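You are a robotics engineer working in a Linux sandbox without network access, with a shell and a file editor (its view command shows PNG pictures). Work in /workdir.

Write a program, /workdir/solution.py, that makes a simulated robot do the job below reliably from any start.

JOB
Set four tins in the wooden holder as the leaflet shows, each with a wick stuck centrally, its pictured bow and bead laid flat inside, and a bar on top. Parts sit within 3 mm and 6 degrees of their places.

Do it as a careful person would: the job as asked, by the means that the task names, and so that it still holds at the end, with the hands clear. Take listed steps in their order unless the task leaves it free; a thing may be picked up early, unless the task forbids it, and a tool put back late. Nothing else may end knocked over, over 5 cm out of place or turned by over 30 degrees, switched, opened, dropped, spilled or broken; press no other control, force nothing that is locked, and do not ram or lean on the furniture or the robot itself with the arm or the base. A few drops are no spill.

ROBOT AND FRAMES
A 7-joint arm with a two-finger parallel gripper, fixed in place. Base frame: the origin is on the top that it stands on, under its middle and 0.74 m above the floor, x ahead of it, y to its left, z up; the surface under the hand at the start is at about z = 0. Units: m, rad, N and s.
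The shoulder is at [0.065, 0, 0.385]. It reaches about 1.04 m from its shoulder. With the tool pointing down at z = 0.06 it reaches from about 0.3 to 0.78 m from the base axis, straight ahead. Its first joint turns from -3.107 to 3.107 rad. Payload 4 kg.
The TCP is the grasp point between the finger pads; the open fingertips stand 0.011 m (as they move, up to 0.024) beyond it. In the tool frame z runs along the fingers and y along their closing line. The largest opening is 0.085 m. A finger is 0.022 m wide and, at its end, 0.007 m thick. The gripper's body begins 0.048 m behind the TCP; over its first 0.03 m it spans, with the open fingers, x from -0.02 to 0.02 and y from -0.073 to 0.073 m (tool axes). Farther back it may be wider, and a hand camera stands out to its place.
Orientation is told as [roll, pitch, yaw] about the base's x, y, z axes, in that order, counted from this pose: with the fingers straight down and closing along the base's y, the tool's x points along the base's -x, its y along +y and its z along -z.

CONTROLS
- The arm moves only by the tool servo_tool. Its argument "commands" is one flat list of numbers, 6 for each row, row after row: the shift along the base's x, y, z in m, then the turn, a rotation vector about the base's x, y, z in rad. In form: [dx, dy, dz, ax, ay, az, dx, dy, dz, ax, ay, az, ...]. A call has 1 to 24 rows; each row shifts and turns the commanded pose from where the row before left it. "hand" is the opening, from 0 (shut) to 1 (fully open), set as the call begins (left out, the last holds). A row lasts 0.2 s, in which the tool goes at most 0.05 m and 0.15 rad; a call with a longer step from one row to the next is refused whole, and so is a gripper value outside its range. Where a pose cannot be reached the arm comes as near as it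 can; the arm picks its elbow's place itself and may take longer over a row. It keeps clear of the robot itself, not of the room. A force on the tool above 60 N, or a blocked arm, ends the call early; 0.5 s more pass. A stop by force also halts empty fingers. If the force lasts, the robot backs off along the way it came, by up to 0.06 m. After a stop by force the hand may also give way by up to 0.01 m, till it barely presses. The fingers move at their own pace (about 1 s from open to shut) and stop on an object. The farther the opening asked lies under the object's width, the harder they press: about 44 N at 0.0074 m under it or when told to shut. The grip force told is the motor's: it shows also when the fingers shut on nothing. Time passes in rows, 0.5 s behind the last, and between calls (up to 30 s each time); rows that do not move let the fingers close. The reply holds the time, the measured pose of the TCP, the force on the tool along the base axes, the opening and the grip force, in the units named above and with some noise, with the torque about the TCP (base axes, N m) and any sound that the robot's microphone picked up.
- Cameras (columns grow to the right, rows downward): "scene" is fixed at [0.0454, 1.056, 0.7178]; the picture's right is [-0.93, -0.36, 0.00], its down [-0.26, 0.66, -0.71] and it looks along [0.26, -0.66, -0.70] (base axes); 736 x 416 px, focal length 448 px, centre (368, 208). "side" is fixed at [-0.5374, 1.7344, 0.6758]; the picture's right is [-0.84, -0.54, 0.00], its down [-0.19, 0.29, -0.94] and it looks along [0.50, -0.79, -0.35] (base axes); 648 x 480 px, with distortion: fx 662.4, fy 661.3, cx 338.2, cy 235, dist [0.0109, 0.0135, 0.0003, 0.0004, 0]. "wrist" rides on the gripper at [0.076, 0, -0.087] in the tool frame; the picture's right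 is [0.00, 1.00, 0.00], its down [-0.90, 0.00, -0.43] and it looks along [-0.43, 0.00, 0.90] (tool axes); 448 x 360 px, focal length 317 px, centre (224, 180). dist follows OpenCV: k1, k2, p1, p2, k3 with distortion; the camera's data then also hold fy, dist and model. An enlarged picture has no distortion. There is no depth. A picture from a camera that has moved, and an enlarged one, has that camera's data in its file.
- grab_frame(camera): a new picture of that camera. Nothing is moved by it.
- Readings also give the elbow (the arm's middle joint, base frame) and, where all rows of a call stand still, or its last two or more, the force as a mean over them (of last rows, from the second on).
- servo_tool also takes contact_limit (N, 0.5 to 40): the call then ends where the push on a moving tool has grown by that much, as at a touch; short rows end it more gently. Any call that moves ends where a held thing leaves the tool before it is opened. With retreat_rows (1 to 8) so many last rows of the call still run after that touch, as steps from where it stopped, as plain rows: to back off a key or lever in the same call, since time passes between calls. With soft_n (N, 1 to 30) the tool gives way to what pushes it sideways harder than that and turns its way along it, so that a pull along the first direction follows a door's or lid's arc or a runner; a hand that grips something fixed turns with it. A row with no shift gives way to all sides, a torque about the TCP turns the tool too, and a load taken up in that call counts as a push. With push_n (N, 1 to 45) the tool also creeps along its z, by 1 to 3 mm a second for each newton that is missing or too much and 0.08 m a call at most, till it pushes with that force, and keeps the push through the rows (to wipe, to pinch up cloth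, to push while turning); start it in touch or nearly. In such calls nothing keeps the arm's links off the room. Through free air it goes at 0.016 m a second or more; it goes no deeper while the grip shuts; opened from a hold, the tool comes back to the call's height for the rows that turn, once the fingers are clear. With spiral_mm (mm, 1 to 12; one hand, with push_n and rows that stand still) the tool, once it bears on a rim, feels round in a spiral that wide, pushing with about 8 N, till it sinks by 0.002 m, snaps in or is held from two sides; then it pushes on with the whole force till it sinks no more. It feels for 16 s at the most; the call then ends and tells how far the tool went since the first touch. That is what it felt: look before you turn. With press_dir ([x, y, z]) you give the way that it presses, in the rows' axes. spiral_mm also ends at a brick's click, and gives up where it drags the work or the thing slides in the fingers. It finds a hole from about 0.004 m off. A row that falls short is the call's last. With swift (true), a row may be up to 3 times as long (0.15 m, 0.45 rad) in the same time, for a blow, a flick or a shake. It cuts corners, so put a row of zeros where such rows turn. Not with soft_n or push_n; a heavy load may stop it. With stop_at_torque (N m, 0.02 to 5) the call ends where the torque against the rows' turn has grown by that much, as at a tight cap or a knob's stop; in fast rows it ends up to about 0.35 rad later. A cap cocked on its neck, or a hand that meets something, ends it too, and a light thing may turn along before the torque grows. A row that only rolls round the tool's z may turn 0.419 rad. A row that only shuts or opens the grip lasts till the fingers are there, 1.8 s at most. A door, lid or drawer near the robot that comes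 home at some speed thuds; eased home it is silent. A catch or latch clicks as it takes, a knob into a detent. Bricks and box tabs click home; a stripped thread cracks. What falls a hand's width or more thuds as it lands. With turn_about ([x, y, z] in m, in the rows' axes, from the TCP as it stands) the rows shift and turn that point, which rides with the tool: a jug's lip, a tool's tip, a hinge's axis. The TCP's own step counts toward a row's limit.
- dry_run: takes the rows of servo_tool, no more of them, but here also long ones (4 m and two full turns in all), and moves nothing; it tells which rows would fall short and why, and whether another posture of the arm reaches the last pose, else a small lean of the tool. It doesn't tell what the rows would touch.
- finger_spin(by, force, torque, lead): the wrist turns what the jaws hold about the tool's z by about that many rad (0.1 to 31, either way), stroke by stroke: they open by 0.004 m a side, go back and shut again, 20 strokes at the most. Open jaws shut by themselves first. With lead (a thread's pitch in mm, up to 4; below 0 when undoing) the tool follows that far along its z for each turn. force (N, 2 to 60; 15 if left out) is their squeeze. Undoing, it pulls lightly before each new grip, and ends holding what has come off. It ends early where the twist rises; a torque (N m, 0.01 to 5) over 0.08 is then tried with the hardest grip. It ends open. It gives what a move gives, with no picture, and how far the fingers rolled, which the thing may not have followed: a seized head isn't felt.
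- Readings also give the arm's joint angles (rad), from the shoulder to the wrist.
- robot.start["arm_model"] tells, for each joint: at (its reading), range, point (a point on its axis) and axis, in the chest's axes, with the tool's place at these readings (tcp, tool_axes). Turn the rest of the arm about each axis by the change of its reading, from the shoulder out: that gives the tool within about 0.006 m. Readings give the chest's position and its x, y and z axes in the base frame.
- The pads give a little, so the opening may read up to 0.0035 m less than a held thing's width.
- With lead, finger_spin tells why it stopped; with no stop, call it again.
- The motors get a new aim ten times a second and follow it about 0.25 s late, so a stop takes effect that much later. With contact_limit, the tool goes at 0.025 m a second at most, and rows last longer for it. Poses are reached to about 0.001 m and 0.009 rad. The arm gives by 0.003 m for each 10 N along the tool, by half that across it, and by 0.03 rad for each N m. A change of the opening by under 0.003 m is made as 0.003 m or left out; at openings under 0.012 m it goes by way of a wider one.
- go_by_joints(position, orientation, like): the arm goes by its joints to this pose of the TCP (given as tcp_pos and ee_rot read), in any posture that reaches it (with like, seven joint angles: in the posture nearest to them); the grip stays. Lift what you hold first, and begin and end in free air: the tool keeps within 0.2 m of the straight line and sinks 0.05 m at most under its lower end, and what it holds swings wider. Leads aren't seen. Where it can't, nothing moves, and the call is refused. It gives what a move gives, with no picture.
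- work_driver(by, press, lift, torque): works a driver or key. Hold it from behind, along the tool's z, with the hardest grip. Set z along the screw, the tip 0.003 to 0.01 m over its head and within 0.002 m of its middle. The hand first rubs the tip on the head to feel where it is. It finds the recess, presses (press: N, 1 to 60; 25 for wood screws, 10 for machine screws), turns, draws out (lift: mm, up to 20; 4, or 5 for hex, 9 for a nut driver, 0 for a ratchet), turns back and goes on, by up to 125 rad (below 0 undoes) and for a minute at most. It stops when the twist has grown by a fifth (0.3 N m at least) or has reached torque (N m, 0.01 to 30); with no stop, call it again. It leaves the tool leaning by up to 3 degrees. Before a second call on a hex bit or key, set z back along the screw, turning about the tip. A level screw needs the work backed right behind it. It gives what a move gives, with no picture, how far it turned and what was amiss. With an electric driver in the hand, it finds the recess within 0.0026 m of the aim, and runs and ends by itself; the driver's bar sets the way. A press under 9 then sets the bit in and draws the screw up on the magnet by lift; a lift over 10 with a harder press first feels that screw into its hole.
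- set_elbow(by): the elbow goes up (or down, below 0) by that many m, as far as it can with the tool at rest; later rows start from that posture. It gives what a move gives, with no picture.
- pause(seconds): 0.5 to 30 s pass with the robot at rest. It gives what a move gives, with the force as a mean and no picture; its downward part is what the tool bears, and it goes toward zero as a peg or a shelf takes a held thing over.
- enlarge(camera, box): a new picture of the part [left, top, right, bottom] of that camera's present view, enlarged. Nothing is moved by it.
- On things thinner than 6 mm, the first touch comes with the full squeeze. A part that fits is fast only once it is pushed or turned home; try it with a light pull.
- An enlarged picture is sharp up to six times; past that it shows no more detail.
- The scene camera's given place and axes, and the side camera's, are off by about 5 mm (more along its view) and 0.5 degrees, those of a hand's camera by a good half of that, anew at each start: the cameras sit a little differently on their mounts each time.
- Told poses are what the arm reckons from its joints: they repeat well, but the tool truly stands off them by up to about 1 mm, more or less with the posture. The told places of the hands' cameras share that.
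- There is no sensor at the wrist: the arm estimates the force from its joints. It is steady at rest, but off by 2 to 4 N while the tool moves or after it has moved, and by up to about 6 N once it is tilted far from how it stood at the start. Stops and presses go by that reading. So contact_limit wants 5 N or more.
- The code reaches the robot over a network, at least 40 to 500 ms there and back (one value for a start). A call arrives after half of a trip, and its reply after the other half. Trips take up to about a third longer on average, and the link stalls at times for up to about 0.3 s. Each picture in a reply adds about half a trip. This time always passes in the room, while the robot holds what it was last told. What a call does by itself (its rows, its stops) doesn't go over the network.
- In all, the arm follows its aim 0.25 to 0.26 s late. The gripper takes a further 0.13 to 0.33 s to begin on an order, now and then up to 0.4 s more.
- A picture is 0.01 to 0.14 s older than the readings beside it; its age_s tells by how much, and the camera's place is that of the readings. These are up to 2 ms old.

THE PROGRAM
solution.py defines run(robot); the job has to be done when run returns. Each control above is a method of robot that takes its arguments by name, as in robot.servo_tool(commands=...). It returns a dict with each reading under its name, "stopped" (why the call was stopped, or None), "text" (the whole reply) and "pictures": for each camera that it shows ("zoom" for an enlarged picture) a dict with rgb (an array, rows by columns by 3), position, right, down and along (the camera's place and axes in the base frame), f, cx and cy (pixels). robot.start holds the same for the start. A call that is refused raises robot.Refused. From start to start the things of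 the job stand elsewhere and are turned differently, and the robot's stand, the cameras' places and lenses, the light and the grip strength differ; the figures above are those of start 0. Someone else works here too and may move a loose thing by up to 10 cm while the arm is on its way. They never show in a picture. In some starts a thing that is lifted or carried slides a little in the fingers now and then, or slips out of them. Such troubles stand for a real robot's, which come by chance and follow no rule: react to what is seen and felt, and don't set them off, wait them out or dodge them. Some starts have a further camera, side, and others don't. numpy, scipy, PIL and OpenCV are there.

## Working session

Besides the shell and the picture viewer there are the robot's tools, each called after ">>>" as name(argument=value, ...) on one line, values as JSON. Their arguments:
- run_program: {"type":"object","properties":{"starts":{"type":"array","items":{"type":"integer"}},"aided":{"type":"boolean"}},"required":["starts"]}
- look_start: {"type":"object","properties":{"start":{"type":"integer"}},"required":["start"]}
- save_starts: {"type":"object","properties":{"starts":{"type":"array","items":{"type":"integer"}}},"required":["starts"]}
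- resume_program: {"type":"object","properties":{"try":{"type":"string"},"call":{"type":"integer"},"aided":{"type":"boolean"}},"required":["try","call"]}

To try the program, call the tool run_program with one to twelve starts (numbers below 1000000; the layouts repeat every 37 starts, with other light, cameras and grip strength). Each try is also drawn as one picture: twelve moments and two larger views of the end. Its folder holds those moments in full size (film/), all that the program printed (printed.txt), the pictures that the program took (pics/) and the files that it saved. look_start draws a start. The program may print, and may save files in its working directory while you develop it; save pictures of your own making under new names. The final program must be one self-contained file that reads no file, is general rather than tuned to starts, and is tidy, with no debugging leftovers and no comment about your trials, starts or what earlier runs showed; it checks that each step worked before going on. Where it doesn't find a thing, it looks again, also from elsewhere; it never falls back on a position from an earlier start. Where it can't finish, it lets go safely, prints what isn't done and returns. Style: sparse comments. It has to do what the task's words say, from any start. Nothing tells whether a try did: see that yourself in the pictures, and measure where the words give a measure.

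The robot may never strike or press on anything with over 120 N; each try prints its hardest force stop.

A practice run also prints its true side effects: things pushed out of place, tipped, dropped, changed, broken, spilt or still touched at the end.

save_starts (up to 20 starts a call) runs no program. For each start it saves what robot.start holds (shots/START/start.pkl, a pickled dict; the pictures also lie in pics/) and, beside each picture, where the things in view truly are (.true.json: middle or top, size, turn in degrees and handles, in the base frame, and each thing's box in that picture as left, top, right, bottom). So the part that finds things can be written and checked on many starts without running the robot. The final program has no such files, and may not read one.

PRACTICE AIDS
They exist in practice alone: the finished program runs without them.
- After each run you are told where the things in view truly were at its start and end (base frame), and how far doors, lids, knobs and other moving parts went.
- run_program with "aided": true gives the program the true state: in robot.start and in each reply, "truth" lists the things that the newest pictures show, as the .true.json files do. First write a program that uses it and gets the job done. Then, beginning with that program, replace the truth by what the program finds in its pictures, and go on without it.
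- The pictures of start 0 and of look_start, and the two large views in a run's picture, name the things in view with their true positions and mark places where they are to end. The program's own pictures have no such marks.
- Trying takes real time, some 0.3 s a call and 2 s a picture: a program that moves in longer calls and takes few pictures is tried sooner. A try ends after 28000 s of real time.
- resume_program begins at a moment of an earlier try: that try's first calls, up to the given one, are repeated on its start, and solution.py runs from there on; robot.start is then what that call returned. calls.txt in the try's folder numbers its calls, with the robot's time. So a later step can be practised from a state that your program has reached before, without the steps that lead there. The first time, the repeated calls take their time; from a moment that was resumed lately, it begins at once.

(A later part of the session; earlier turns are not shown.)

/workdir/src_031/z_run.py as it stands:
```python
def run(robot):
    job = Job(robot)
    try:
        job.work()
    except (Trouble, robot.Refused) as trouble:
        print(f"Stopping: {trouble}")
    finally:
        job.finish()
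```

```bash
cd /workdir && sed -n 480,964p src/g_job.py; cat src/z_run.py
```

```text
    def line_up(self, foot, yaw=None):
        """Looks at the held part; gives the pose that brings it to its place."""
        expected = self.in_hand()
        seen = self.look_at(expected)
        if not self.holding():
            raise Trouble(f"the {seen.kind} slipped out")
        slack = 0.002 if seen.kind in ("bow", "bead") else 0.004
        if seen.score < 0.8 * GOOD_FIT[seen.kind] or apart(seen.foot, expected.foot) > slack:
            raise Slid(f"the {seen.kind} has slid in the fingers")
        return carried(self.arm.pose, replace(seen, foot=at_height(seen.foot, expected.foot[2])), foot,
                       seen.yaw if yaw is None else yaw)

    def release(self, by):
        """Opens the fingers by so much, and by more if they stay on the part."""
        arm, before = self.arm, self.arm.gap
        self.held = None
        for extra in (0.0, 0.0015, 0.003):
            arm.open_to(before + by + extra)
            arm.rest(1)
            if arm.gap > min(before + 0.002, FULL_GAP - 0.001):
                break

    def let_go(self, by=None):
        """Opens the fingers, unless they are empty, and draws them back."""
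        if self.arm.gap > self.grip.squeeze + 0.0004:
            self.release(by or max(self.grip.wide - self.grip.width, 0.004))
        self.held = None
        self.check(self.arm.shift(-0.065 * self.arm.pose.axes[:, 2], 0.012))

    # ---- putting down

    def free_spots(self, part):
        """Bare places on the bench with room all round, the handiest first."""
        world = self.world
        spots = world.holder.out(lattice((-0.3, -0.3), (0.3, 0.3), 0.02))
        taken = np.vstack([world.fixtures, world.furniture] + [body_points(p) for p in world.parts if p is not part])
        room = cKDTree(taken[:, :2]).query(spots[:, :2])[0] - (0.01 if part.kind == "bead" else 0.03)
        out = np.linalg.norm((spots - SHOULDER)[:, :2], axis=1)
        costs = (4 * ramp(room, 0.07 if part.lying else 0.045, 0.01) + 10 * np.maximum(abs(out - 0.47) - 0.1, 0)
                 + 2 * np.linalg.norm(spots - part.foot, axis=1) + np.linalg.norm(spots - world.holder.origin, axis=1))
        return [spots[k] for k in np.argsort(costs) if room[k] > 0.012 and not world.cluttered(spots[k])
                and world.floor(spots[k]) == 0]

    def park(self):
        """Sets the held part down on the bench, where it can be taken in a better grip."""
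        arm, part, grip = self.arm, self.held, self.grip
        goal, height = part, 0.0
        if grip.rights:
            spin, pivot = righting(part), part.foot if part.lying else part.middle
            grip = replace(grip, pose=Pose(pivot + spin @ (grip.pose.p - pivot), spin @ grip.pose.axes))
            goal = replace(part, axis=UP.copy())
            if not part.lying:
                under = min(lowest(grip.pose, finger_boxes(grip.width)), lowest(grip.pose, body_boxes(grip.wide)) - 0.004)
                height = max(0.001, part.foot[2] - under)
        elif part.lying:
            height = max(TAB_R, part.foot[2] - lowest(grip.pose, finger_boxes(grip.width)))
        best = (np.inf, None, None)
        for rank, spot in enumerate(self.free_spots(part)[:40:3]):
            places = [(at_height(spot - goal.lying * WICK_H / 2 * unit(a), height + 0.0007), a) for a in all_round(12)]
            if goal.lying or (part.kind in ("bow", "bar") and not grip.rights):
                places = [place for place in places if self.handy(replace(goal, foot=place[0], yaw=place[1]))]
            cost, pose, place = self.best_pose(goal, grip, places, [part])
            best = min(best, (cost + 0.05 * rank, pose, place), key=lambda option: option[0])
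            if best[0] < 0.3 + 0.05 * rank:
                break
        if best[0] > 4:
            raise Trouble(f"there is no room to set a {part.kind} down")
        _, pose, (foot, yaw) = best
        self.travel(pose.moved(0.025 * UP))
        self.approach(pose, -UP, 0.01)
        self.feel(pose.p - (0.003 if part.kind == "bead" else 0) * UP - arm.pose.p)
        part.flat = part.flat and part.kind != "bead"
        if goal.lying:
            part.foot, part.yaw, part.axis = at_height(foot, TAB_R), yaw, np.cos(0.12) * unit(yaw) - np.sin(0.12) * UP
        else:
            tumble = 0.022 * (part.kind == "bow" and grip.rights)
            part.foot, part.yaw, part.axis = at_height(foot + tumble * unit(yaw), 0.0), yaw, UP.copy()
        self.let_go()

    def handy(self, part):
        """Whether a part that lay so could be taken in the grip that it needs next."""
        if part.lying:
            part = replace(part, foot=at_height(part.foot, TAB_R), axis=np.cos(0.12) * unit(part.yaw) - np.sin(0.12) * UP)
        clearance = self.world.obstacles([self.held])
        return any((grip.direct or grip.rights) and within_reach(grip.pose) and within_reach(grip.hover)
                   and strain(grip.pose) < (0.3 if part.flat else 0.9)
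                   and min(clearance(p, grip.wide) for p in (grip.pose, grip.hover)) > 0.004
                   for grip in GRIPS[part.kind](part, self.world))

    def carry_over(self, k, rise):
        """Brings the held part above its place in pocket k; gives that place."""
        _, pose, place = self.best_pose(self.held, self.grip, self.places(self.held, self.grip, k), self.contents(k))
        if pose is None:
            raise Slid(f"the {self.held.kind} cannot reach its place in this grip")
        self.travel(pose.moved(rise * UP))
        return place

    def touch_down(self, k):
        """Sets the held wick on the tin's floor until it is seen to stand in its place there."""
        arm = self.arm
        self.sight(k)
        goal = self.line_up(self.aim("wick", k))
        for attempt in range(5):
            self.close_in(goal.moved(0.003 * UP))
            if not self.feel(-0.009 * UP) or abs(arm.pose.p[2] - goal.p[2]) > 0.005:
                raise Slid("the wick does not meet the tin's floor where it should")
            self.sight(k)
            aim = self.aim("wick", k)
            seen = self.look_at(replace(self.in_hand(), foot=at_height(self.in_hand().foot, aim[2])))
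            if seen.score < 0.36:
                raise Slid("the wick has slid in the fingers")
            if inside(Frame(aim, self.world.holder.yaw).into(seen.foot), np.array([0.0003, 0.0006]) * (1 + attempt / 4)):
                break
            goal = arm.pose.moved(at_height(aim - seen.foot, 0.0))
            if attempt < 4:
                self.check(arm.shift(0.002 * UP))
        return at_height(seen.foot, aim[2])

    def put_tin(self, k):
        arm = self.arm
        foot, _ = self.carry_over(k, 0.02)
        goal = self.line_up(foot)
        self.approach(goal, -UP, 0.011)
        self.feel(goal.p - 0.002 * UP - arm.pose.p)
        if arm.pose.p[2] > goal.p[2] + 0.003:
            raise Slid("the tin does not go into its pocket")
        self.let_go(0.01)
        return foot, 0.0

    def put_wick(self, k):
        self.carry_over(k, 0.035)
        for attempt in range(4):
            try:
                foot = self.touch_down(k)
            except Trouble:
                foot = at_height(self.in_hand().foot, self.aim("wick", k)[2])
                if not self.holding() or not self.lifts_tin(k):
                    raise
                break
            self.check(self.arm.shift(-(0.0015 + 0.0004 * attempt) * UP, 0.001))
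            self.arm.rest(12)
            if self.lifts_tin(k):
                break
        else:
            raise Slid("the wick does not stick")
        self.let_go(0.012)
        return foot, 0.0

    def lifts_tin(self, k):
        """Lifts the held wick a little; if the tin comes up with it, sets that down again."""
        arm, tin, low = self.arm, self.done["tin"][k], self.arm.pose
        self.check(arm.shift(0.011 * UP, 0.002))
        view, merits = [self.close_up(tin.middle, 0.042)], []
        for by in (arm.pose.p - low.p, 0.0):
            seen = fit_rim(view, replace(tin, foot=tin.foot + by), (0.002, 0.001))
            merits.append(seen.score - apart(seen.foot, tin.foot + by) / 0.005)
        if merits[0] > merits[1]:
            self.check(arm.shift(low.p + 0.0012 * UP - arm.pose.p, 0.002))
        return merits[0] > merits[1]

    def put_bow(self, k):
        """The fingers straddle the wick and drop the bow from as low as they fit into the tin."""
        arm = self.arm
        _, yaw = self.carry_over(k, 0.064)
        tin = self.sight(k)
        foot = Frame(tin.foot, yaw).out([BOW_DROP, 0], tin.foot[2] + TIN_FLOOR)
        goal = self.line_up(foot + 0.0095 * UP, yaw)
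        self.approach(goal, -UP, 0.056)
        self.approach(goal, -UP, 0.018)
        if self.feel(goal.p - arm.pose.p) and arm.pose.p[2] > goal.p[2] + 0.004:
            raise Slid("the bow does not go into the tin")
        bow = self.held
        self.release(0.003)
        arm.open_to(0.016)
        self.check(arm.shift(0.065 * UP, 0.012))
        if arm.gap > 0.02:
            self.held = bow
            raise Slid("the bow has stayed in the fingers")
        return foot, yaw

    def put_bead(self, k):
        """The fingers stay just above the bow. With the tin's wall close behind them, they open by the least they can."""
        arm = self.arm
        self.carry_over(k, 0.064)
        self.sight(k)
        foot = self.aim("bead", k)
        goal = self.line_up(foot + 0.001 * UP)
        self.close_in(goal.above(foot[2] + BOW_H + 0.0012 + tip_reach(arm.gap)))
        if not self.holding():
            raise Trouble("the bead slipped out")
        self.release(0.004)
        self.check(arm.shift(0.0055 * UP + 0.0005 * unit(self.world.holder.yaw), 0.002))
        arm.open_to(arm.gap - 0.0036)  # lest they wedge in the tin and lift it
        self.check(arm.shift(0.065 * UP, 0.008))
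        return foot, 0.0

    def put_bar(self, k):
        """The least push on the tin would set its bead rolling, so the bar is let go just above the rim."""
        arm, wick = self.arm, self.done["wick"][k]
        _, yaw = self.carry_over(k, 0.042)
        self.sight(k)
        foot = self.aim("bar", k)
        goal = self.line_up(foot + 0.0022 * UP, yaw)
        self.close_in(goal.moved((wick.foot[2] + WICK_H + 0.001 - foot[2]) * UP))
        if self.feel((goal.p[2] - arm.pose.p[2]) * UP) and arm.pose.p[2] > goal.p[2] + 0.003:
            self.check(arm.shift(0.035 * UP))
            raise Slid("the bar does not go over the wick")
        self.let_go(0.004)
        return foot, yaw

    # ---- checking and correcting

    def twist_off(self, part):
        """How far a part is turned from its place."""
        yaw = part.yaw - self.world.holder.yaw
        return {"bow": wrap(yaw), "bar": wrap(2 * yaw - np.pi) / 2}.get(part.kind, 0.0)

    def misfit(self, part, k):
        """The share of what is allowed that a part is off its place, by the pocket or by the tin."""
        if not part.flat:
            return np.inf
        place = self.done["tin"][k].foot + PLACE[part.kind] * unit(self.world.holder.yaw)
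        off = max(apart(part.foot, place), apart(part.foot, place - self.play[k]))
        return max(np.hypot(off, 0.0013 * (part.kind == "bow")) / 0.003, abs(self.twist_off(part)) / np.radians(6))

    def bow_lies_well(self, k, strict):
        bow, wick = self.done["bow"][k], self.done["wick"][k]
        clear = apart(bow.foot, wick.foot) > min(BOW_CLEAR, apart(self.aim("bow", k), wick.foot)) - 0.00025
        return clear and self.misfit(bow, k) < (0.9 if strict else 0.97) and abs(self.twist_off(bow)) < np.radians(3.5 if strict else 4.5)

    def handiest(self, poses):
        return min(poses, key=lambda pose: strain(pose) + 0.05 * abs(pose.twist - self.arm.twist) + 9 * (not within_reach(pose)))

    def push(self, k):
        """Shoves a bow outward with the edges of the fingers, astride the wick and just above its tab."""
        arm, bow, wick, way = self.arm, self.done["bow"][k], self.done["wick"][k], unit(self.holder.yaw)

        def behind(foot, axes):
            spot = wick.foot + ((foot - wick.foot) @ way - self.bow_back) * way + 0.003 * UP
            return pad_on(spot, axes, 0.007, PAD_HALF * np.sign(axes[:, 0] @ way))

        axes = self.handiest([behind(bow.foot, pitched(self.holder.yaw + flip, lean)) for flip, lean in ((0, -15), (np.pi, 15))]).axes
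        arm.open_to(0.007)
        self.travel(behind(bow.foot, axes).moved(0.06 * UP))
        self.sight(k)
        start, aim = behind(bow.foot - 0.0014 * way, axes), self.aim("bow", k)
        self.approach(start, -UP, 0.012)
        if not self.feel(start.p - arm.pose.p):
            self.check(arm.glide(behind(aim, axes), way))
            bow.foot = bow.foot + max(0.0, (arm.pose.p - behind(bow.foot, axes).p) @ way) * way
            self.edge = (arm.pose.p - behind(self.done["tin"][k].foot, axes).p) @ way - self.bow_back
            self.check(arm.shift(0.003 * UP - 0.0015 * way, 0.001))
        self.check(arm.shift(0.06 * UP, 0.016))

    def drag(self, k):
        """Presses the fingertips on the bow, astride the wick, and draws it toward its place."""
        arm, bow, wick = self.arm, self.done["bow"][k], self.done["wick"][k]
        shift = at_height(self.aim("bow", k) - bow.foot, 0.0)
        way = shift / np.linalg.norm(shift)
        slips_off_tab = 0.0005 * (apart(bow.foot, wick.foot) < 0.0122 and shift @ way > 0.0012)
        shift, spin = way * min(0.004, shift @ way - slips_off_tab), np.clip(-self.twist_off(bow), -0.25, 0.25)
        along = heading(bow.foot + shift / 2 - wick.foot) - spin / 2
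        spot = bow.foot + 0.0055 * unit(along) + (BOW_H - 0.0002) * UP
        start = self.handiest([pad_on(spot, tool_axes(along + flip), 0.0105, edge) for flip, edge in ((0, PAD_HALF), (np.pi, -PAD_HALF))])
        arm.open_to(0.0105)
        self.travel(start.moved(0.056 * UP))
        self.approach(start.moved(-0.001 * way), -UP, 0.004)
        self.check(arm.shift(0.0007 * way))
        if self.feel(-0.008 * UP):
            goal = carried(arm.pose, bow, bow.foot + shift, bow.yaw + spin)
            self.check(arm.shift(-0.0009 * UP))
            halfway = Pose(at_height(goal.p - 0.5 * shift, arm.pose.p[2]), goal.axes)
            if abs(spin) > 0.02 or shift @ way > 0.002:
                self.check(arm.follow(line(arm.pose, halfway, 0.001)))
            self.check(arm.glide(goal, way))
            bow.foot, bow.yaw = bow.foot + shift, bow.yaw + spin
        self.check(arm.shift(0.06 * UP, 0.016))

    def off_centre(self, k):
        """How far a tin stands along the holder's x from where it leaves its wick and its bow the most to spare."""
        way, wick, tin = unit(self.holder.yaw), self.done["wick"][k], self.done["tin"][k]
        return self.play[k] @ way - np.clip(WICK_OUT - (wick.foot - tin.foot) @ way, -0.0003, 0.0003)

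    def centre(self, k):
        """Shuts the fingers on a tin's rim, which pushes it back to the middle of its pocket."""
        arm, tin, way = self.arm, self.done["tin"][k], unit(self.holder.yaw)
        spot = at_height(self.world.pocket(k), tin.foot[2] + TIN_H - 0.0005)
        start = self.handiest([pad_on(spot, tool_axes(self.holder.yaw + side), 0.057, back=0.009) for side in (np.pi / 2, -np.pi / 2)])
        arm.open_to(0.066)
        self.travel(start.moved(0.045 * UP))
        self.approach(start, -UP, 0.0)
        goal = self.look_at(tin).foot - self.off_centre(k) * way
        for retries in (2, 1, 0):
            arm.open_to(0.055)
            arm.rest(2)
            miss = np.clip((goal - self.look_at(tin).foot) @ way, -0.0015, 0.0015)
            self.release(0.008)
            if abs(miss) < 0.0003 or not retries:
                break
            self.close_in(arm.pose.moved(miss * way))
        self.check(arm.shift(0.05 * UP, 0.016))

    def roll(self, bead, by):
        """Rolls a bead along under the shut fingertips; tells whether there was room for that."""
        arm, top, clearance = self.arm, bead.foot + BEAD_H * UP, self.world.obstacles([bead])
        starts = [pad_on(top - by / 2, tool_axes(heading(by) + flip), 0.0) for flip in (0, np.pi)]
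        starts = [pose for pose in starts if all(within_reach(p) and clearance(p, 0.0) > 0.003 for p in (pose, pose.moved(2 * by)))]
        if not starts or self.world.floor(bead.foot + by + 0.008 * normal(by)) != bead.foot[2]:
            return False
        start = self.handiest(starts)
        arm.open_to(0.0)
        self.travel(start.moved(0.02 * UP))
        self.approach(start, -UP, 0.004)
        self.feel(-0.008 * UP)
        self.check(arm.shift(-0.0006 * UP))
        self.check(arm.shift(2 * by, 0.002))
        self.check(arm.shift(0.003 * UP, 0.001))
        self.check(arm.shift(0.03 * UP))
        bead.foot = bead.foot + by
        return True

    def examine(self, part):
        """Measures a fallen bow, bead or bar from three sides, and sees which way up it lies; gives the pictures."""
        world = self.world
        self.arm.open_to(FULL_GAP)
        for _ in range(2):
            expected = part.foot
            views = self.look_round(part.middle, {"bow": 0.03, "bead": 0.02, "bar": 0.05}[part.kind], 3)
            seen = self.refit(part, views)
            if seen.score < 0.75 and part.kind != "bar":
                seen = max(seen, self.refit(spot_near(views[0], expected, 0.035, part, world.palette), views), key=lambda fit: fit.score)
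            self.update(part, seen)
            if apart(part.foot, expected) < (0.012 if part.kind == "bow" else 0.007):
                break
        if part.kind == "bow":
            part.flat = lies_face_up(views, part, world.palette, world.of("wick"))
        return views

    def stand_up(self, bead):
        """Rolls a bead until its hole is upright, as far as there is room for that."""
        top, was, heads, radius = UP, bead.foot, 0, BEAD_R - 0.0002
        for _ in range(12):
            views = self.examine(bead)
            bore = fit_bore([(view, self.refit(bead, [view]).middle) for view in views])
            heads += bore[2] < 0
            bead.flat = bore[2] > 0.98 or heads > 2  # its two mouths may look alike
            if bead.flat:
                return
            top = turn(np.cross(UP, bead.foot - was) / radius) @ top
            top, was = -bore if bore[2] >= 0 and bore @ top < 0 else bore, bead.foot
            ways = all_round(8) if top[2] < -0.98 else [heading(top) + np.pi]
            if not any(self.roll(bead, 0.9 * radius * min(np.arccos(top[2]), 2.4) * unit(way)) for way in ways):
                return
        raise Trouble("a bead does not come upright")

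    def withdraw(self, k, *kinds):
        """Counts these parts of pocket k as loose again."""
        for kind in kinds:
            if self.done[kind][k]:
                self.done[kind][k].placed, self.done[kind][k] = False, None

    def confirm(self, k):
        """Measures what is in pocket k. A tin or a bow is drawn into its place; a bead or a bar that is amiss is done anew."""
        self.inspect(k)
        wick, bow, bead, bar = (self.done[kind][k] for kind in ("wick", "bow", "bead", "bar"))
        limits = ((wick, 1.0), (bow, 1.0), (bead, 0.97), (bar, 0.95))
        if (bead or bar) and any(part and self.misfit(part, k) > most + 0.03 * self.redone[k] for part, most in limits):
            self.redone[k] += 1
            self.withdraw(k, "bar" if bar else "bead")
        for attempt in range(9 if wick and not bead and not bar else 0):
            if abs(self.off_centre(k)) > 0.0006 + 0.00005 * attempt:
                self.centre(k)
            elif bow and not self.bow_lies_well(k, attempt < 4):
                self.drag(k)
            else:
                break
            self.inspect(k)

    # ---- the steps

    def loose(self, kind, k):
        parts = self.world.of(kind, placed=False)
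        if kind in ("bow", "bead"):
            inks = self.world.palette.inks[kind]

            def unlike(part, ink):
                return np.linalg.norm((part.tone - ink)[1:])

            parts = [part for part in parts if unlike(part, inks[k]) < min(0.45, 0.1 + min(unlike(part, ink) for ink in inks))]
        return parts

    def in_the_way(self, k):
        """The uppermost loose part in pocket k, or in or on its tin."""
        margin = -0.004 if self.done["tin"][k] else 0.005
        parts = [part for part in self.world.parts if not part.placed and part.kind != "tin"
                 and np.linalg.norm((body_points(part) - self.world.pocket(k))[:, :2], axis=1).min() < TIN_R + margin]
        return sorted(parts, key=lambda part: -part.foot[2])[:1]

    def unload(self):
        """Puts down what is still held and gets the hand clear; tells whether a part was set down in good order."""
        arm = self.arm
        if self.held and self.holding():
            try:
                part = self.held
                self.check(arm.shift(0.02 * UP))
                self.park()
                part.flat = part.kind in ("tin", "wick")
                return True
            except Trouble:
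                arm.shift(-max(0.0, lowest(arm.pose, finger_boxes(arm.gap) + self.load())) * UP, 0.004, contact_limit=5)
                arm.open_to(arm.gap + 0.004)
        if self.held:
            self.held.flat, self.held = False, None
        arm.shift(0.04 * UP)
        return False

    def put(self, kind, k):
        """Fetches a part for pocket k; tells whether it went there, or only to where it is handier."""
        blocking = self.in_the_way(k)
        parts = blocking or self.loose(kind, k)
        if not parts:
            raise Trouble(f"no {kind} was found")
        parts = [part for part in parts if part.flat] or parts[:1]
        if not parts[0].flat and parts[0].kind != "bead":
            self.examine(parts[0])
        elif not parts[0].flat and not blocking:
            self.stand_up(parts[0])
        ready = parts[0].flat and not blocking
        self.take(parts[:1] if kind == "bead" else parts, k if ready else None)
        part = self.held
        if part.kind == kind:
            self.fetched[kind, k] = part
        if not ready or not self.grip.direct:
            self.park()
            if blocking and self.done["tin"][k]:
                self.unchecked.add(k)
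            return False
        part.foot, part.yaw = getattr(self, "put_" + kind)(k)
        part.axis, part.placed, self.done[kind][k] = UP.copy(), True, part
        return True

    def step(self, kind, k):
        """Puts a part in its place, unless it is there, and checks its pocket."""
        try:
            if self.done[kind][k] or self.put(kind, k):
                self.unchecked.add(k)
                self.confirm(k)
                self.unchecked.discard(k)
        except Trouble as trouble:
            print(f"{kind} {k + 1}: {trouble}")
            self.setbacks[kind, k] += 1
            if self.setbacks[kind, k] >= 9:
                raise Trouble(f"{kind} {k + 1} could not be put in") from trouble
            if isinstance(trouble, Gone):
                self.withdraw(k, *list(self.done)[list(self.done).index(trouble.part.kind):])
            if self.done["tin"][k]:
                self.unchecked.add(k)
            if not self.unload():
                self.look_again()

    def work(self):
        """Goes by the leaflet's order, and looks into each tin once more at the end."""
        tries, reviewed = Counter(), False
        while True:
            tasks = [(kind, k) for k in sorted(self.unchecked) for kind in list(self.done)[::-1] if self.done[kind][k]]
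            tasks += [(kind, k) for kind, k in itertools.product(self.done, range(4)) if not self.done[kind][k]]
            if not tasks and reviewed:
                return
            if not tasks:
                self.unchecked, reviewed = set(range(4)), True
                continue
            tries[tasks[0]] += 1
            if tries[tasks[0]] > 30:
                raise Trouble(f"{tasks[0][0]} {tasks[0][1] + 1} does not come right")
            self.step(*tasks[0])

    def finish(self):
        self.unload()
        self.arm.shift(max(0.0, 0.2 - self.arm.pose.p[2]) * UP, 0.03)
        undone = [f"{kind} {k + 1}" for kind, parts in self.done.items() for k, part in enumerate(parts)
                  if not part or self.misfit(part, k) > 1]
        print("Not done: " + ", ".join(undone) if undone else "All four tins are ready.")


def run(robot):
    job = Job(robot)
    try:
        job.get_bearings()
        job.work()
    except (Trouble, robot.Refused) as trouble:
        print(f"Stopping: {trouble}")
    finally:
        job.finish()
```

```bash
cd /workdir && cat src/e_world.py src/f_grips.py
```

```text
# ---------------------------------------------------------------- what stands on the bench

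STAND = np.array([-0.083, -0.123, 0.058]), np.array([0.123, 0.223, 0.101])
POLE = np.array([-0.085, 0.145, 0.0]), np.array([-0.015, 0.215, 0.7])
TRAY_HALF, TRAY_FLOOR, TRAY_RIM = np.array([0.097, 0.054]), 0.004, 0.008
CARD_HALF, CARD_TOP = np.array([0.092, 0.0225]), 0.0053
LEAFLET_WIDTH, LEAFLET_HEIGHT, LEAFLET_SLOPE = 0.42, 0.3, np.radians(62)


def find_slab(views, area, palette, half):
    """A pale-edged, flat rectangle of the given size, or None."""
    grid = Grid(*area, 0.0025)
    edge, count = mosaic(views, grid, 0.007, palette.grey)
    taken, _ = mosaic(views, grid, 0.007, lambda view: 1 - palette.bare(view))
    taken[count == 0] = 0.5
    scores, yaws = best_turn(grid.step, 0.125, np.radians(np.arange(0, 180, 2)), lambda local: (
        mean_under(edge, inside(local, half) & ~inside(local, half - 0.004)) / 3
        + mean_under(taken, inside(local, half)) * 2 / 3
        - mean_under(taken, inside(local, half + 0.008) & ~inside(local, half + 0.001))))
    for row, col in summits(scores, 0.65, 20):
        return Frame(grid.place(col, row), grid.frame.yaw + yaws[row, col])
    return None


def find_leaflet(views, holder, palette):
    """The middle of the leaflet's foot, with x pointing behind it, or None."""
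    grid = Grid(holder, 0.6, 0.004)
    bare, count = mosaic(views, grid, 0.002, palette.bare)
    grey, _ = mosaic(views, grid, 0.002, palette.grey)
    sheet = np.float32((count > 0) * grey * (1 - bare))

    def score(local):
        depth, along = local[..., 0], abs(local[..., 1]) - LEAFLET_WIDTH / 2
        return (mean_under(sheet, (abs(depth - 0.005) < 0.005) & (along < 0))
                + mean_under(bare, (abs(depth + 0.005) < 0.005) & (along < 0))
                + mean_under(bare, (abs(depth - 0.005) < 0.005) & (abs(along - 0.02) < 0.02)) / 2) / 2.5

    scores, yaws = best_turn(grid.step, 0.26, np.radians(np.arange(0, 360, 1.5)), score)
    for row, col in summits(scores, 0.8, 30):
        return Frame(grid.place(col, row), holder.yaw + yaws[row, col])
    return None


def lies_on(frame, half, points):
    return inside(frame.into(points), half) if frame else np.zeros(np.shape(points)[:-1], bool)


def shell(low, high, step):
    points = lattice(low, high, step)
    return points[np.any(np.isclose(points, low) | np.isclose(points, high), axis=1)]


def body_points(part):
    if part.kind == "wick":
        return np.vstack([part.foot + np.outer(np.linspace(0, WICK_H, 15), part.axis), tab_ring(part.foot, part.axis, 12)])
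    if part.kind == "tin":
        return part.foot + np.vstack([ring(TIN_R, TIN_H, 48), ring(0.026, TIN_H / 2), ring(TIN_FOOT_R, 0)])
    if part.kind == "bead":
        return part.foot + np.vstack([ring(BEAD_R, BEAD_MID, 10), ring(0.004, 2 * BEAD_MID - 0.001, 5)])
    half, top = (BAR_HALF, BAR_H) if part.kind == "bar" else (BOW_HALF, BOW_H)
    points = part.frame.out(lattice(-half, half, 0.005), part.foot[2] + top)
    return points - np.outer((points - part.foot)[:, :2] @ part.axis[:2] / part.axis[2], UP)


def hull_points(part):
    """Points round all that a part hides from above."""
    points = body_points(part)
    if part.kind == "wick":
        return points
    points = np.vstack([points, points - np.outer(points[:, 2] - part.foot[2], UP) * (part.kind != "bead")])
    return (points[:, None] + ring(0.001, 0, 4)).reshape(-1, 3)


def box_gap(local, boxes):
    """The least distance of points from the boxes; below 0 inside one."""
    least = 1.0
    for low, high in boxes:
        beyond = np.maximum(np.subtract(low, local), local - high)
        worst = beyond.max(1)
        k = worst < min(least, 0.04)
        if k.any():
            least = min(least, np.where(worst[k] < 0, worst[k], np.linalg.norm(np.maximum(beyond[k], 0), axis=1)).min())
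    return min(least, 0.04)


class World:
    """The holder, the tray, the loose parts and whatever else is in the hand's way."""

    def __init__(self, views, holder):
        self.holder, self.area = holder, (holder, 0.45)
        self.palette = Palette(views, holder)
        self.leaflet = find_leaflet(views, holder, self.palette)
        self.parts, self.wall = [], 0.0
        self.map(views)

    def map(self, views):
        """Carves away all the space through which a camera has seen the bare top. Behind the holder that ends at a wall."""
        self.tray, self.card = (find_slab(views, self.area, self.palette, half) for half in (TRAY_HALF, CARD_HALF))
        self.grid = grid = Grid(self.holder, 0.6, 0.004)
        points = grid.points(0)
        clear = {view: cv2.erode(np.maximum(self.palette.bare(view), self.palette.wooden(view)), np.ones((2, 2)))
                 for view in views}
        known = self.on_holder(points, 0.006) | lies_on(self.tray, TRAY_HALF + 0.006, points)
        known |= lies_on(self.card, CARD_HALF + 0.006, points)
        known |= np.all((points[..., :2] > STAND[0][:2] - 0.03) & (points[..., :2] < STAND[1][:2] + 0.03), -1)
        for tin in spot_tins(views, self.area, self.palette):
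            if fit_rim(showing(views, tin.middle), tin).score > 0.4:
                known |= np.linalg.norm(points - tin.foot, axis=-1) < TIN_R + 0.012
        behind = np.zeros(grid.shape, bool)
        if self.leaflet:
            behind = inside(self.leaflet.into(points) - [0.15, 0], [0.152, LEAFLET_WIDTH / 2 + 0.004])

        bare, count = mosaic(views, grid, 0.0, self.palette.bare)
        self.wall = grid.local[ndimage.binary_opening(bare * count > 0.9, np.ones((3, 3)))][:, 0].max(initial=self.wall)
        share, count = mosaic(views, grid, 0.004, clear.get)
        solid = ndimage.binary_opening((share * count < 0.5) & ~known & ~behind, np.ones((5, 5)))
        self.heights = np.zeros(grid.shape)
        blobs, _ = ndimage.label(solid)
        big = np.bincount(blobs.ravel())[blobs] * grid.step ** 2 > 0.005
        levels = np.arange(0.008, 0.275, 0.012)
        cloud = []
        for z in levels:
            self.heights[solid] = z
            share, count = mosaic(views, grid, z, clear.get)
            above = solid & (share * count < 0.5) & (big | (z < 0.04))
            skin = solid & ~ndimage.binary_erosion(above, iterations=2, border_value=1)
            cloud.append(points[::2, ::2][skin[::2, ::2]] + z * UP)
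            solid = above
        self.heights[behind] = 0.3
        cloud += [shell(*STAND, 0.012), shell(*POLE, 0.02)]
        if self.leaflet:
            face = lattice((0, -LEAFLET_WIDTH / 2), (LEAFLET_HEIGHT, LEAFLET_WIDTH / 2), 0.008)
            cloud.append(self.leaflet.out(face * [np.cos(LEAFLET_SLOPE), 1]) + np.outer(face[:, 0] * np.sin(LEAFLET_SLOPE), UP))
        self.furniture = np.vstack(cloud)

        top = lattice(HOLDER_LOW, HOLDER_HIGH, 0.005)
        top = top[np.linalg.norm(top[:, None] - POCKETS, axis=2).min(1) > POCKET_R]
        low = [self.holder.out(top, HOLDER_TOP)]
        if self.card:
            low.append(self.card.out(lattice(-CARD_HALF, CARD_HALF, 0.005), CARD_TOP))
        if self.tray:
            low.append(self.tray.out(shell(-TRAY_HALF + 0.001, TRAY_HALF - 0.001, 0.004), TRAY_RIM))
        self.fixtures = np.vstack(low)

    def on_holder(self, points, margin=0.0):
        local = self.holder.into(points)
        return np.all((local > HOLDER_LOW - margin) & (local < HOLDER_HIGH + margin), -1)

    def pocket(self, k):
        return self.holder.out(POCKETS[k], POCKET_FLOOR)

    def cell(self, point):
        col, row = np.clip(self.grid.cell(point).round().astype(int), 0, 2 * self.grid.mid)
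        return row, col

    def cluttered(self, point):
        return self.heights[self.cell(point)] > 0

    def tin_at(self, point):
        return next((tin for tin in self.of("tin") if apart(tin.foot, point) < TIN_R - 0.004), None)

    def floor(self, point):
        """The height of what a small thing at this place rests on."""
        if self.tin_at(point):
            return self.tin_at(point).foot[2] + TIN_FLOOR
        if self.on_holder(point):
            return POCKET_FLOOR if min(apart(self.pocket(k), point) for k in range(4)) < POCKET_R else HOLDER_TOP
        if lies_on(self.tray, TRAY_HALF, point):
            return TRAY_FLOOR
        return CARD_TOP if lies_on(self.card, CARD_HALF, point) else 0.0

    def grounded(self, part):
        """The part as it rests on its floor, if it was seen upright and near that."""
        floor = self.floor(part.foot)
        return part if part.leaning or abs(part.foot[2] - floor) > 0.003 else replace(part, foot=at_height(part.foot, floor))

    def of(self, kind, placed=None):
        return [part for part in self.parts if part.kind == kind and placed in (None, part.placed)]

    def obstacles(self, skip=(), berth=0.001):
        """A function that tells how near the hand, with its load, comes to anything."""
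        small = np.vstack([self.fixtures] + [body_points(part) for part in self.parts if part not in skip])

        def clearance(pose, gap, load=()):
            boxes = finger_boxes(gap) + body_boxes(gap) + list(load)
            body = pose.out(np.vstack([corners(*box) for box in body_boxes(gap)]))
            rear = max(self.holder.into(body)[:, 0].max(), self.holder.into(SHOULDER + pose.wrist)[0] + WRIST_R)
            least = min(body[:, 2].min(), self.wall - 0.005 - rear)
            for points, size in ((self.furniture, 0.005), (small, berth)):
                near = points[(abs(points - pose.out([0, 0, -0.13])) < 0.25).all(1)]
                local = pose.into(near)
                local = local[(abs(local[:, :2]) < 0.14).all(1) & (local[:, 2] < 0.11)]
                if len(local):
                    least = min(least, box_gap(local, boxes) - size)
            return least

        return clearance


# ---------------------------------------------------------------- ways to take a part

KNOT_X = 0.0013


@dataclass
class Grip:
    pose: Pose
    wide: float  # the opening on the way in and out
    width: float  # the opening on the part
    squeeze: float  # the opening asked
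    cost: float
    direct: bool = False  # whether the part can go to its place in this grip
    rights: bool = False  # whether the part is to be turned upright, or rolled over, in this grip

    @property
    def hover(self):
        return self.pose.backed(0.065)


def pad_on(point, axes, gap, across=0.0, back=0.0):
    """The pose that brings a spot between the pads, `back` from their tips, to a point."""
    return Pose(point - axes @ np.array([across, 0, tip_reach(gap) - back]), axes)


def pitched(side, degrees):
    """Tool axes leaning about the closing line; above 0 the hand leans away from its camera."""
    return tool_axes(side, np.radians(degrees), side + np.pi)


def low_corner(degrees):
    return -PAD_HALF * np.clip(degrees / 25, -1, 1)


def tips_at(pose, gaps, z):
    return pose.moved((z - min(lowest(pose, finger_boxes(gap)) for gap in gaps)) * UP)


def carried(pose, part, foot, yaw):
    """The pose that keeps the hand's hold on a part when that is at another place."""
    spin = turn((yaw - part.yaw) * UP)
    return Pose(foot + spin @ (pose.p - part.foot), spin @ pose.axes)


def all_round(count=24):
    return np.arange(count) * 2 * np.pi / count


def rolling_way(part):
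    """Where the top of a bow or a bar goes when that is rolled about its length."""
    return part.yaw + np.pi / 2 * (part.kind == "bar")


def righting(part):
    """The turn that stands a wick up or levels a bar, or that rolls a bow or a bar on to its next side."""
    if part.leaning:
        return Rotation.align_vectors([UP], [part.axis])[0].as_matrix()
    return turn(np.radians(83) * np.cross(UP, unit(rolling_way(part))))


def rolling_grips(part, point, wide, width):
    """Grips by the two ends, with the hand leaning against the way of the roll."""
    for lean in (47, -36):
        axes = pitched(rolling_way(part) + np.pi * (lean < 0), lean)
        pose = pad_on(point, axes, width, low_corner(lean) * (part.kind == "bow"))
        yield Grip(tips_at(pose, (wide, width), part.foot[2] + 0.0007), wide, width, width - 0.004, -1.5, rights=True)


def tin_grips(tin, world):
    for side, lean in itertools.product(all_round(), (0, 10, -10, 20, -20, 30, -30, 38, 45)):
        pose = pad_on(tin.foot + (TIN_H - 0.0005) * UP, pitched(side, lean), 0.057, back=0.0115)
        for wide in (0.072, 0.066):
            yield Grip(pose, wide, 0.0572, 0.054, abs(lean) / 30 + (wide < 0.07) * 0.5, direct=abs(lean) <= 30)


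def wick_grips(wick, world):
    if not wick.lying:
        for side, lean in itertools.product(all_round(), (0, 10, -10, 20, -20, 30, -30)):
            pose = pad_on(wick.foot + 0.042 * wick.axis, pitched(side, lean), 0.0023, back=0.01)
            yield Grip(pose, 0.018, 0.0023, 0.0, abs(lean) / 30, direct=lean == 0 and not wick.leaning)
        return
    for flip in (0, 1):
        side = wick.yaw + flip * np.pi
        if wick.foot[2] < TAB_R + 0.0015 and world.floor(wick.foot + WICK_H * wick.axis) == 0 and wick.axis[2] < -0.08:
            for lean, cost in ((52, -0.9), (49, -0.5)) if flip else ((-44, -1.0), (-40, -0.6)):
                pose = pad_on(wick.foot + 0.034 * wick.axis, pitched(side, lean), 0.0023, low_corner(lean))
                yield Grip(tips_at(pose, [0.0023], 0.0), 0.016, 0.0023, 0.0, cost, rights=True)
        for spot, lean, wide in itertools.product((0.02, 0.025, 0.03, 0.036, 0.044), (0, 15, -15, 30, -30), (0.014, 0.009)):
            point = wick.foot + spot * wick.axis
            pose = pad_on(point, pitched(side, lean), 0.0023, low_corner(lean))
            yield Grip(tips_at(pose, [0.0023], max(world.floor(point), point[2] - 0.003)), wide, 0.0023, 0.0,
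                       1.5 + abs(lean) / 30 + abs(spot - 0.025) * 30 + (wide < 0.01) * 0.4
                       + 3 * ramp(point[2] - world.floor(point), 0.003, 0.002))  # the pads ride up on a stem that lies flat
        for across, lean in itertools.product((0.0, 0.007, -0.007), (0, 15, -15, 30, -30)):
            pose = pad_on(wick.foot + 0.0008 * wick.axis, pitched(side, lean), 2 * TAB_R, across)
            under = max(world.floor(point) for point in pose.out(corners((-PAD_HALF, -0.018, 0.02), (PAD_HALF, 0.018, 0.02))))
            pose = tips_at(pose, [2 * TAB_R], max(under + 0.0005, wick.foot[2] - 0.004))
            if pose.into(wick.foot)[2] < tip_reach(2 * TAB_R) and abs(pose.into(wick.foot)[0]) < 0.009:
                yield Grip(pose, 0.021, 0.0146, 0.012, 2.6 + abs(lean) / 30 + 30 * abs(across))


def bow_grips(bow, world):
    """The pads take the tips of the loops with their very edge, so that they fit into the tin."""
    if not bow.flat:
        yield from rolling_grips(bow, bow.frame.out([KNOT_X, 0]), 0.032, 0.0229)
    for flip, lean in itertools.product((0, 1), (0, 8, -8, 16, -16, 24, -24)):
        side = bow.yaw + flip * np.pi
        edge = (1 - 2 * flip) if lean == 0 else -np.sign(lean)
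        outward = edge * (1 - 2 * flip)
        corner = bow.frame.out([KNOT_X + outward * (0.0007 if lean == 0 else 0.003), 0], bow.foot[2] + 0.002)
        yield Grip(pad_on(corner, pitched(side, lean), 0.0229, edge * PAD_HALF), 0.032, 0.0229, 0.019,
                   abs(lean) / 30, direct=bow.flat and lean == 0)


def bead_grips(bead, world):
    """The pads take the bead with a corner, and so high that it hardly falls when they open above the bow.

    In a tin they straddle the wick, and a slight lean keeps them off the bow.
    """
    tin, width = world.tin_at(bead.foot), 0.0136
    if tin:
        for aside, flip in itertools.product((0, 0.15, -0.15, 0.3, -0.3), (0, 1)):
            inward = heading(tin.foot - bead.foot) + aside
            corner = bead.middle - 0.0003 * UP - 0.0022 * unit(inward)
            pose = pad_on(corner, pitched(inward + flip * np.pi, 4 - 8 * flip), width, (2 * flip - 1) * PAD_HALF)
            yield Grip(pose, 0.0172, width, 0.011, 2 * abs(aside) + 0.3 * flip)
        return
    for side, (lean, edge) in itertools.product(all_round(), ((0, -1), (0, 1), (16, -1), (-16, 1), (26, -1), (-26, 1))):
        beyond, below = (0.003, 0.0025) if lean else (0.0025, 0.0)
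        corner = bead.middle - below * UP + edge * beyond * unit(side)
        yield Grip(pad_on(corner, pitched(side, lean), width, edge * PAD_HALF), 0.022, width, 0.011,
                   abs(lean) / 30 + 0.3 * (edge > 0), direct=not lean)


def bar_grips(bar, world):
    if bar.leaning:
        spin = righting(bar).T
        for grip in bar_grips(replace(bar, axis=UP), world):
            if not grip.rights and grip.width < 0.02:
                yield replace(grip, pose=Pose(bar.foot + spin @ (grip.pose.p - bar.foot), spin @ grip.pose.axes), rights=True)
        return
    if not bar.flat:
        yield from rolling_grips(bar, bar.foot, FULL_GAP, 0.076)
    thick = 0.014 if bar.flat else 0.0125
    for flip, lean, roll in itertools.product((0, np.pi), (0, 10, -10, 20, -20, 30, -30, 38, 44), (0, 12, -12)):
        for side, shifts, wide, width in ((bar.yaw + flip, (0, 0.015, -0.015, 0.028, -0.028), 0.026, thick),
                                          (bar.yaw + flip + np.pi / 2, (0, 0.005, -0.005), FULL_GAP, 0.076)):
            if roll and width > 0.02 or world.tin_at(bar.foot) and (lean or roll):
                continue
            axes = pitched(side, lean) @ turn([np.radians(roll), 0, 0])
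            for shift in shifts:
                across = low_corner(lean) * (1 if width < 0.02 else 0.7)
                pose = pad_on(bar.foot + 0.004 * UP + shift * unit(side), axes, width, across)
                plain = not (lean or roll)
                yield Grip(tips_at(pose, (wide, width), bar.foot[2] + (0.004 if plain else 0.0015)), wide, width,
                           width - 0.003, abs(lean) / 30 + abs(roll) / 8 + abs(shift) * 20 + 0.5 * (width > 0.02),
                           direct=bar.flat and abs(lean) <= 10 and not roll and not shift and width < 0.02)


GRIPS = {"tin": tin_grips, "wick": wick_grips, "bow": bow_grips, "bead": bead_grips, "bar": bar_grips}


def strain(pose):
    """How near a pose takes the arm to its stops, or to rolling its forearm over."""
    _, below, beside = wrist_bend(pose)
    return (0.5 * (pose.twist / 2.75) ** 4 + 0.3 * ramp(np.hypot(*pose.wrist[:2]), 0.28, 0.25)
            + 0.8 * ramp(abs(beside) - 0.7 * max(below, 0), 0.03, 0.25))


def risk(room):
    return 1.5 * ramp(room, 0.007, 0.0) + (4 - 1000 * room if room < 0 else 0)
```

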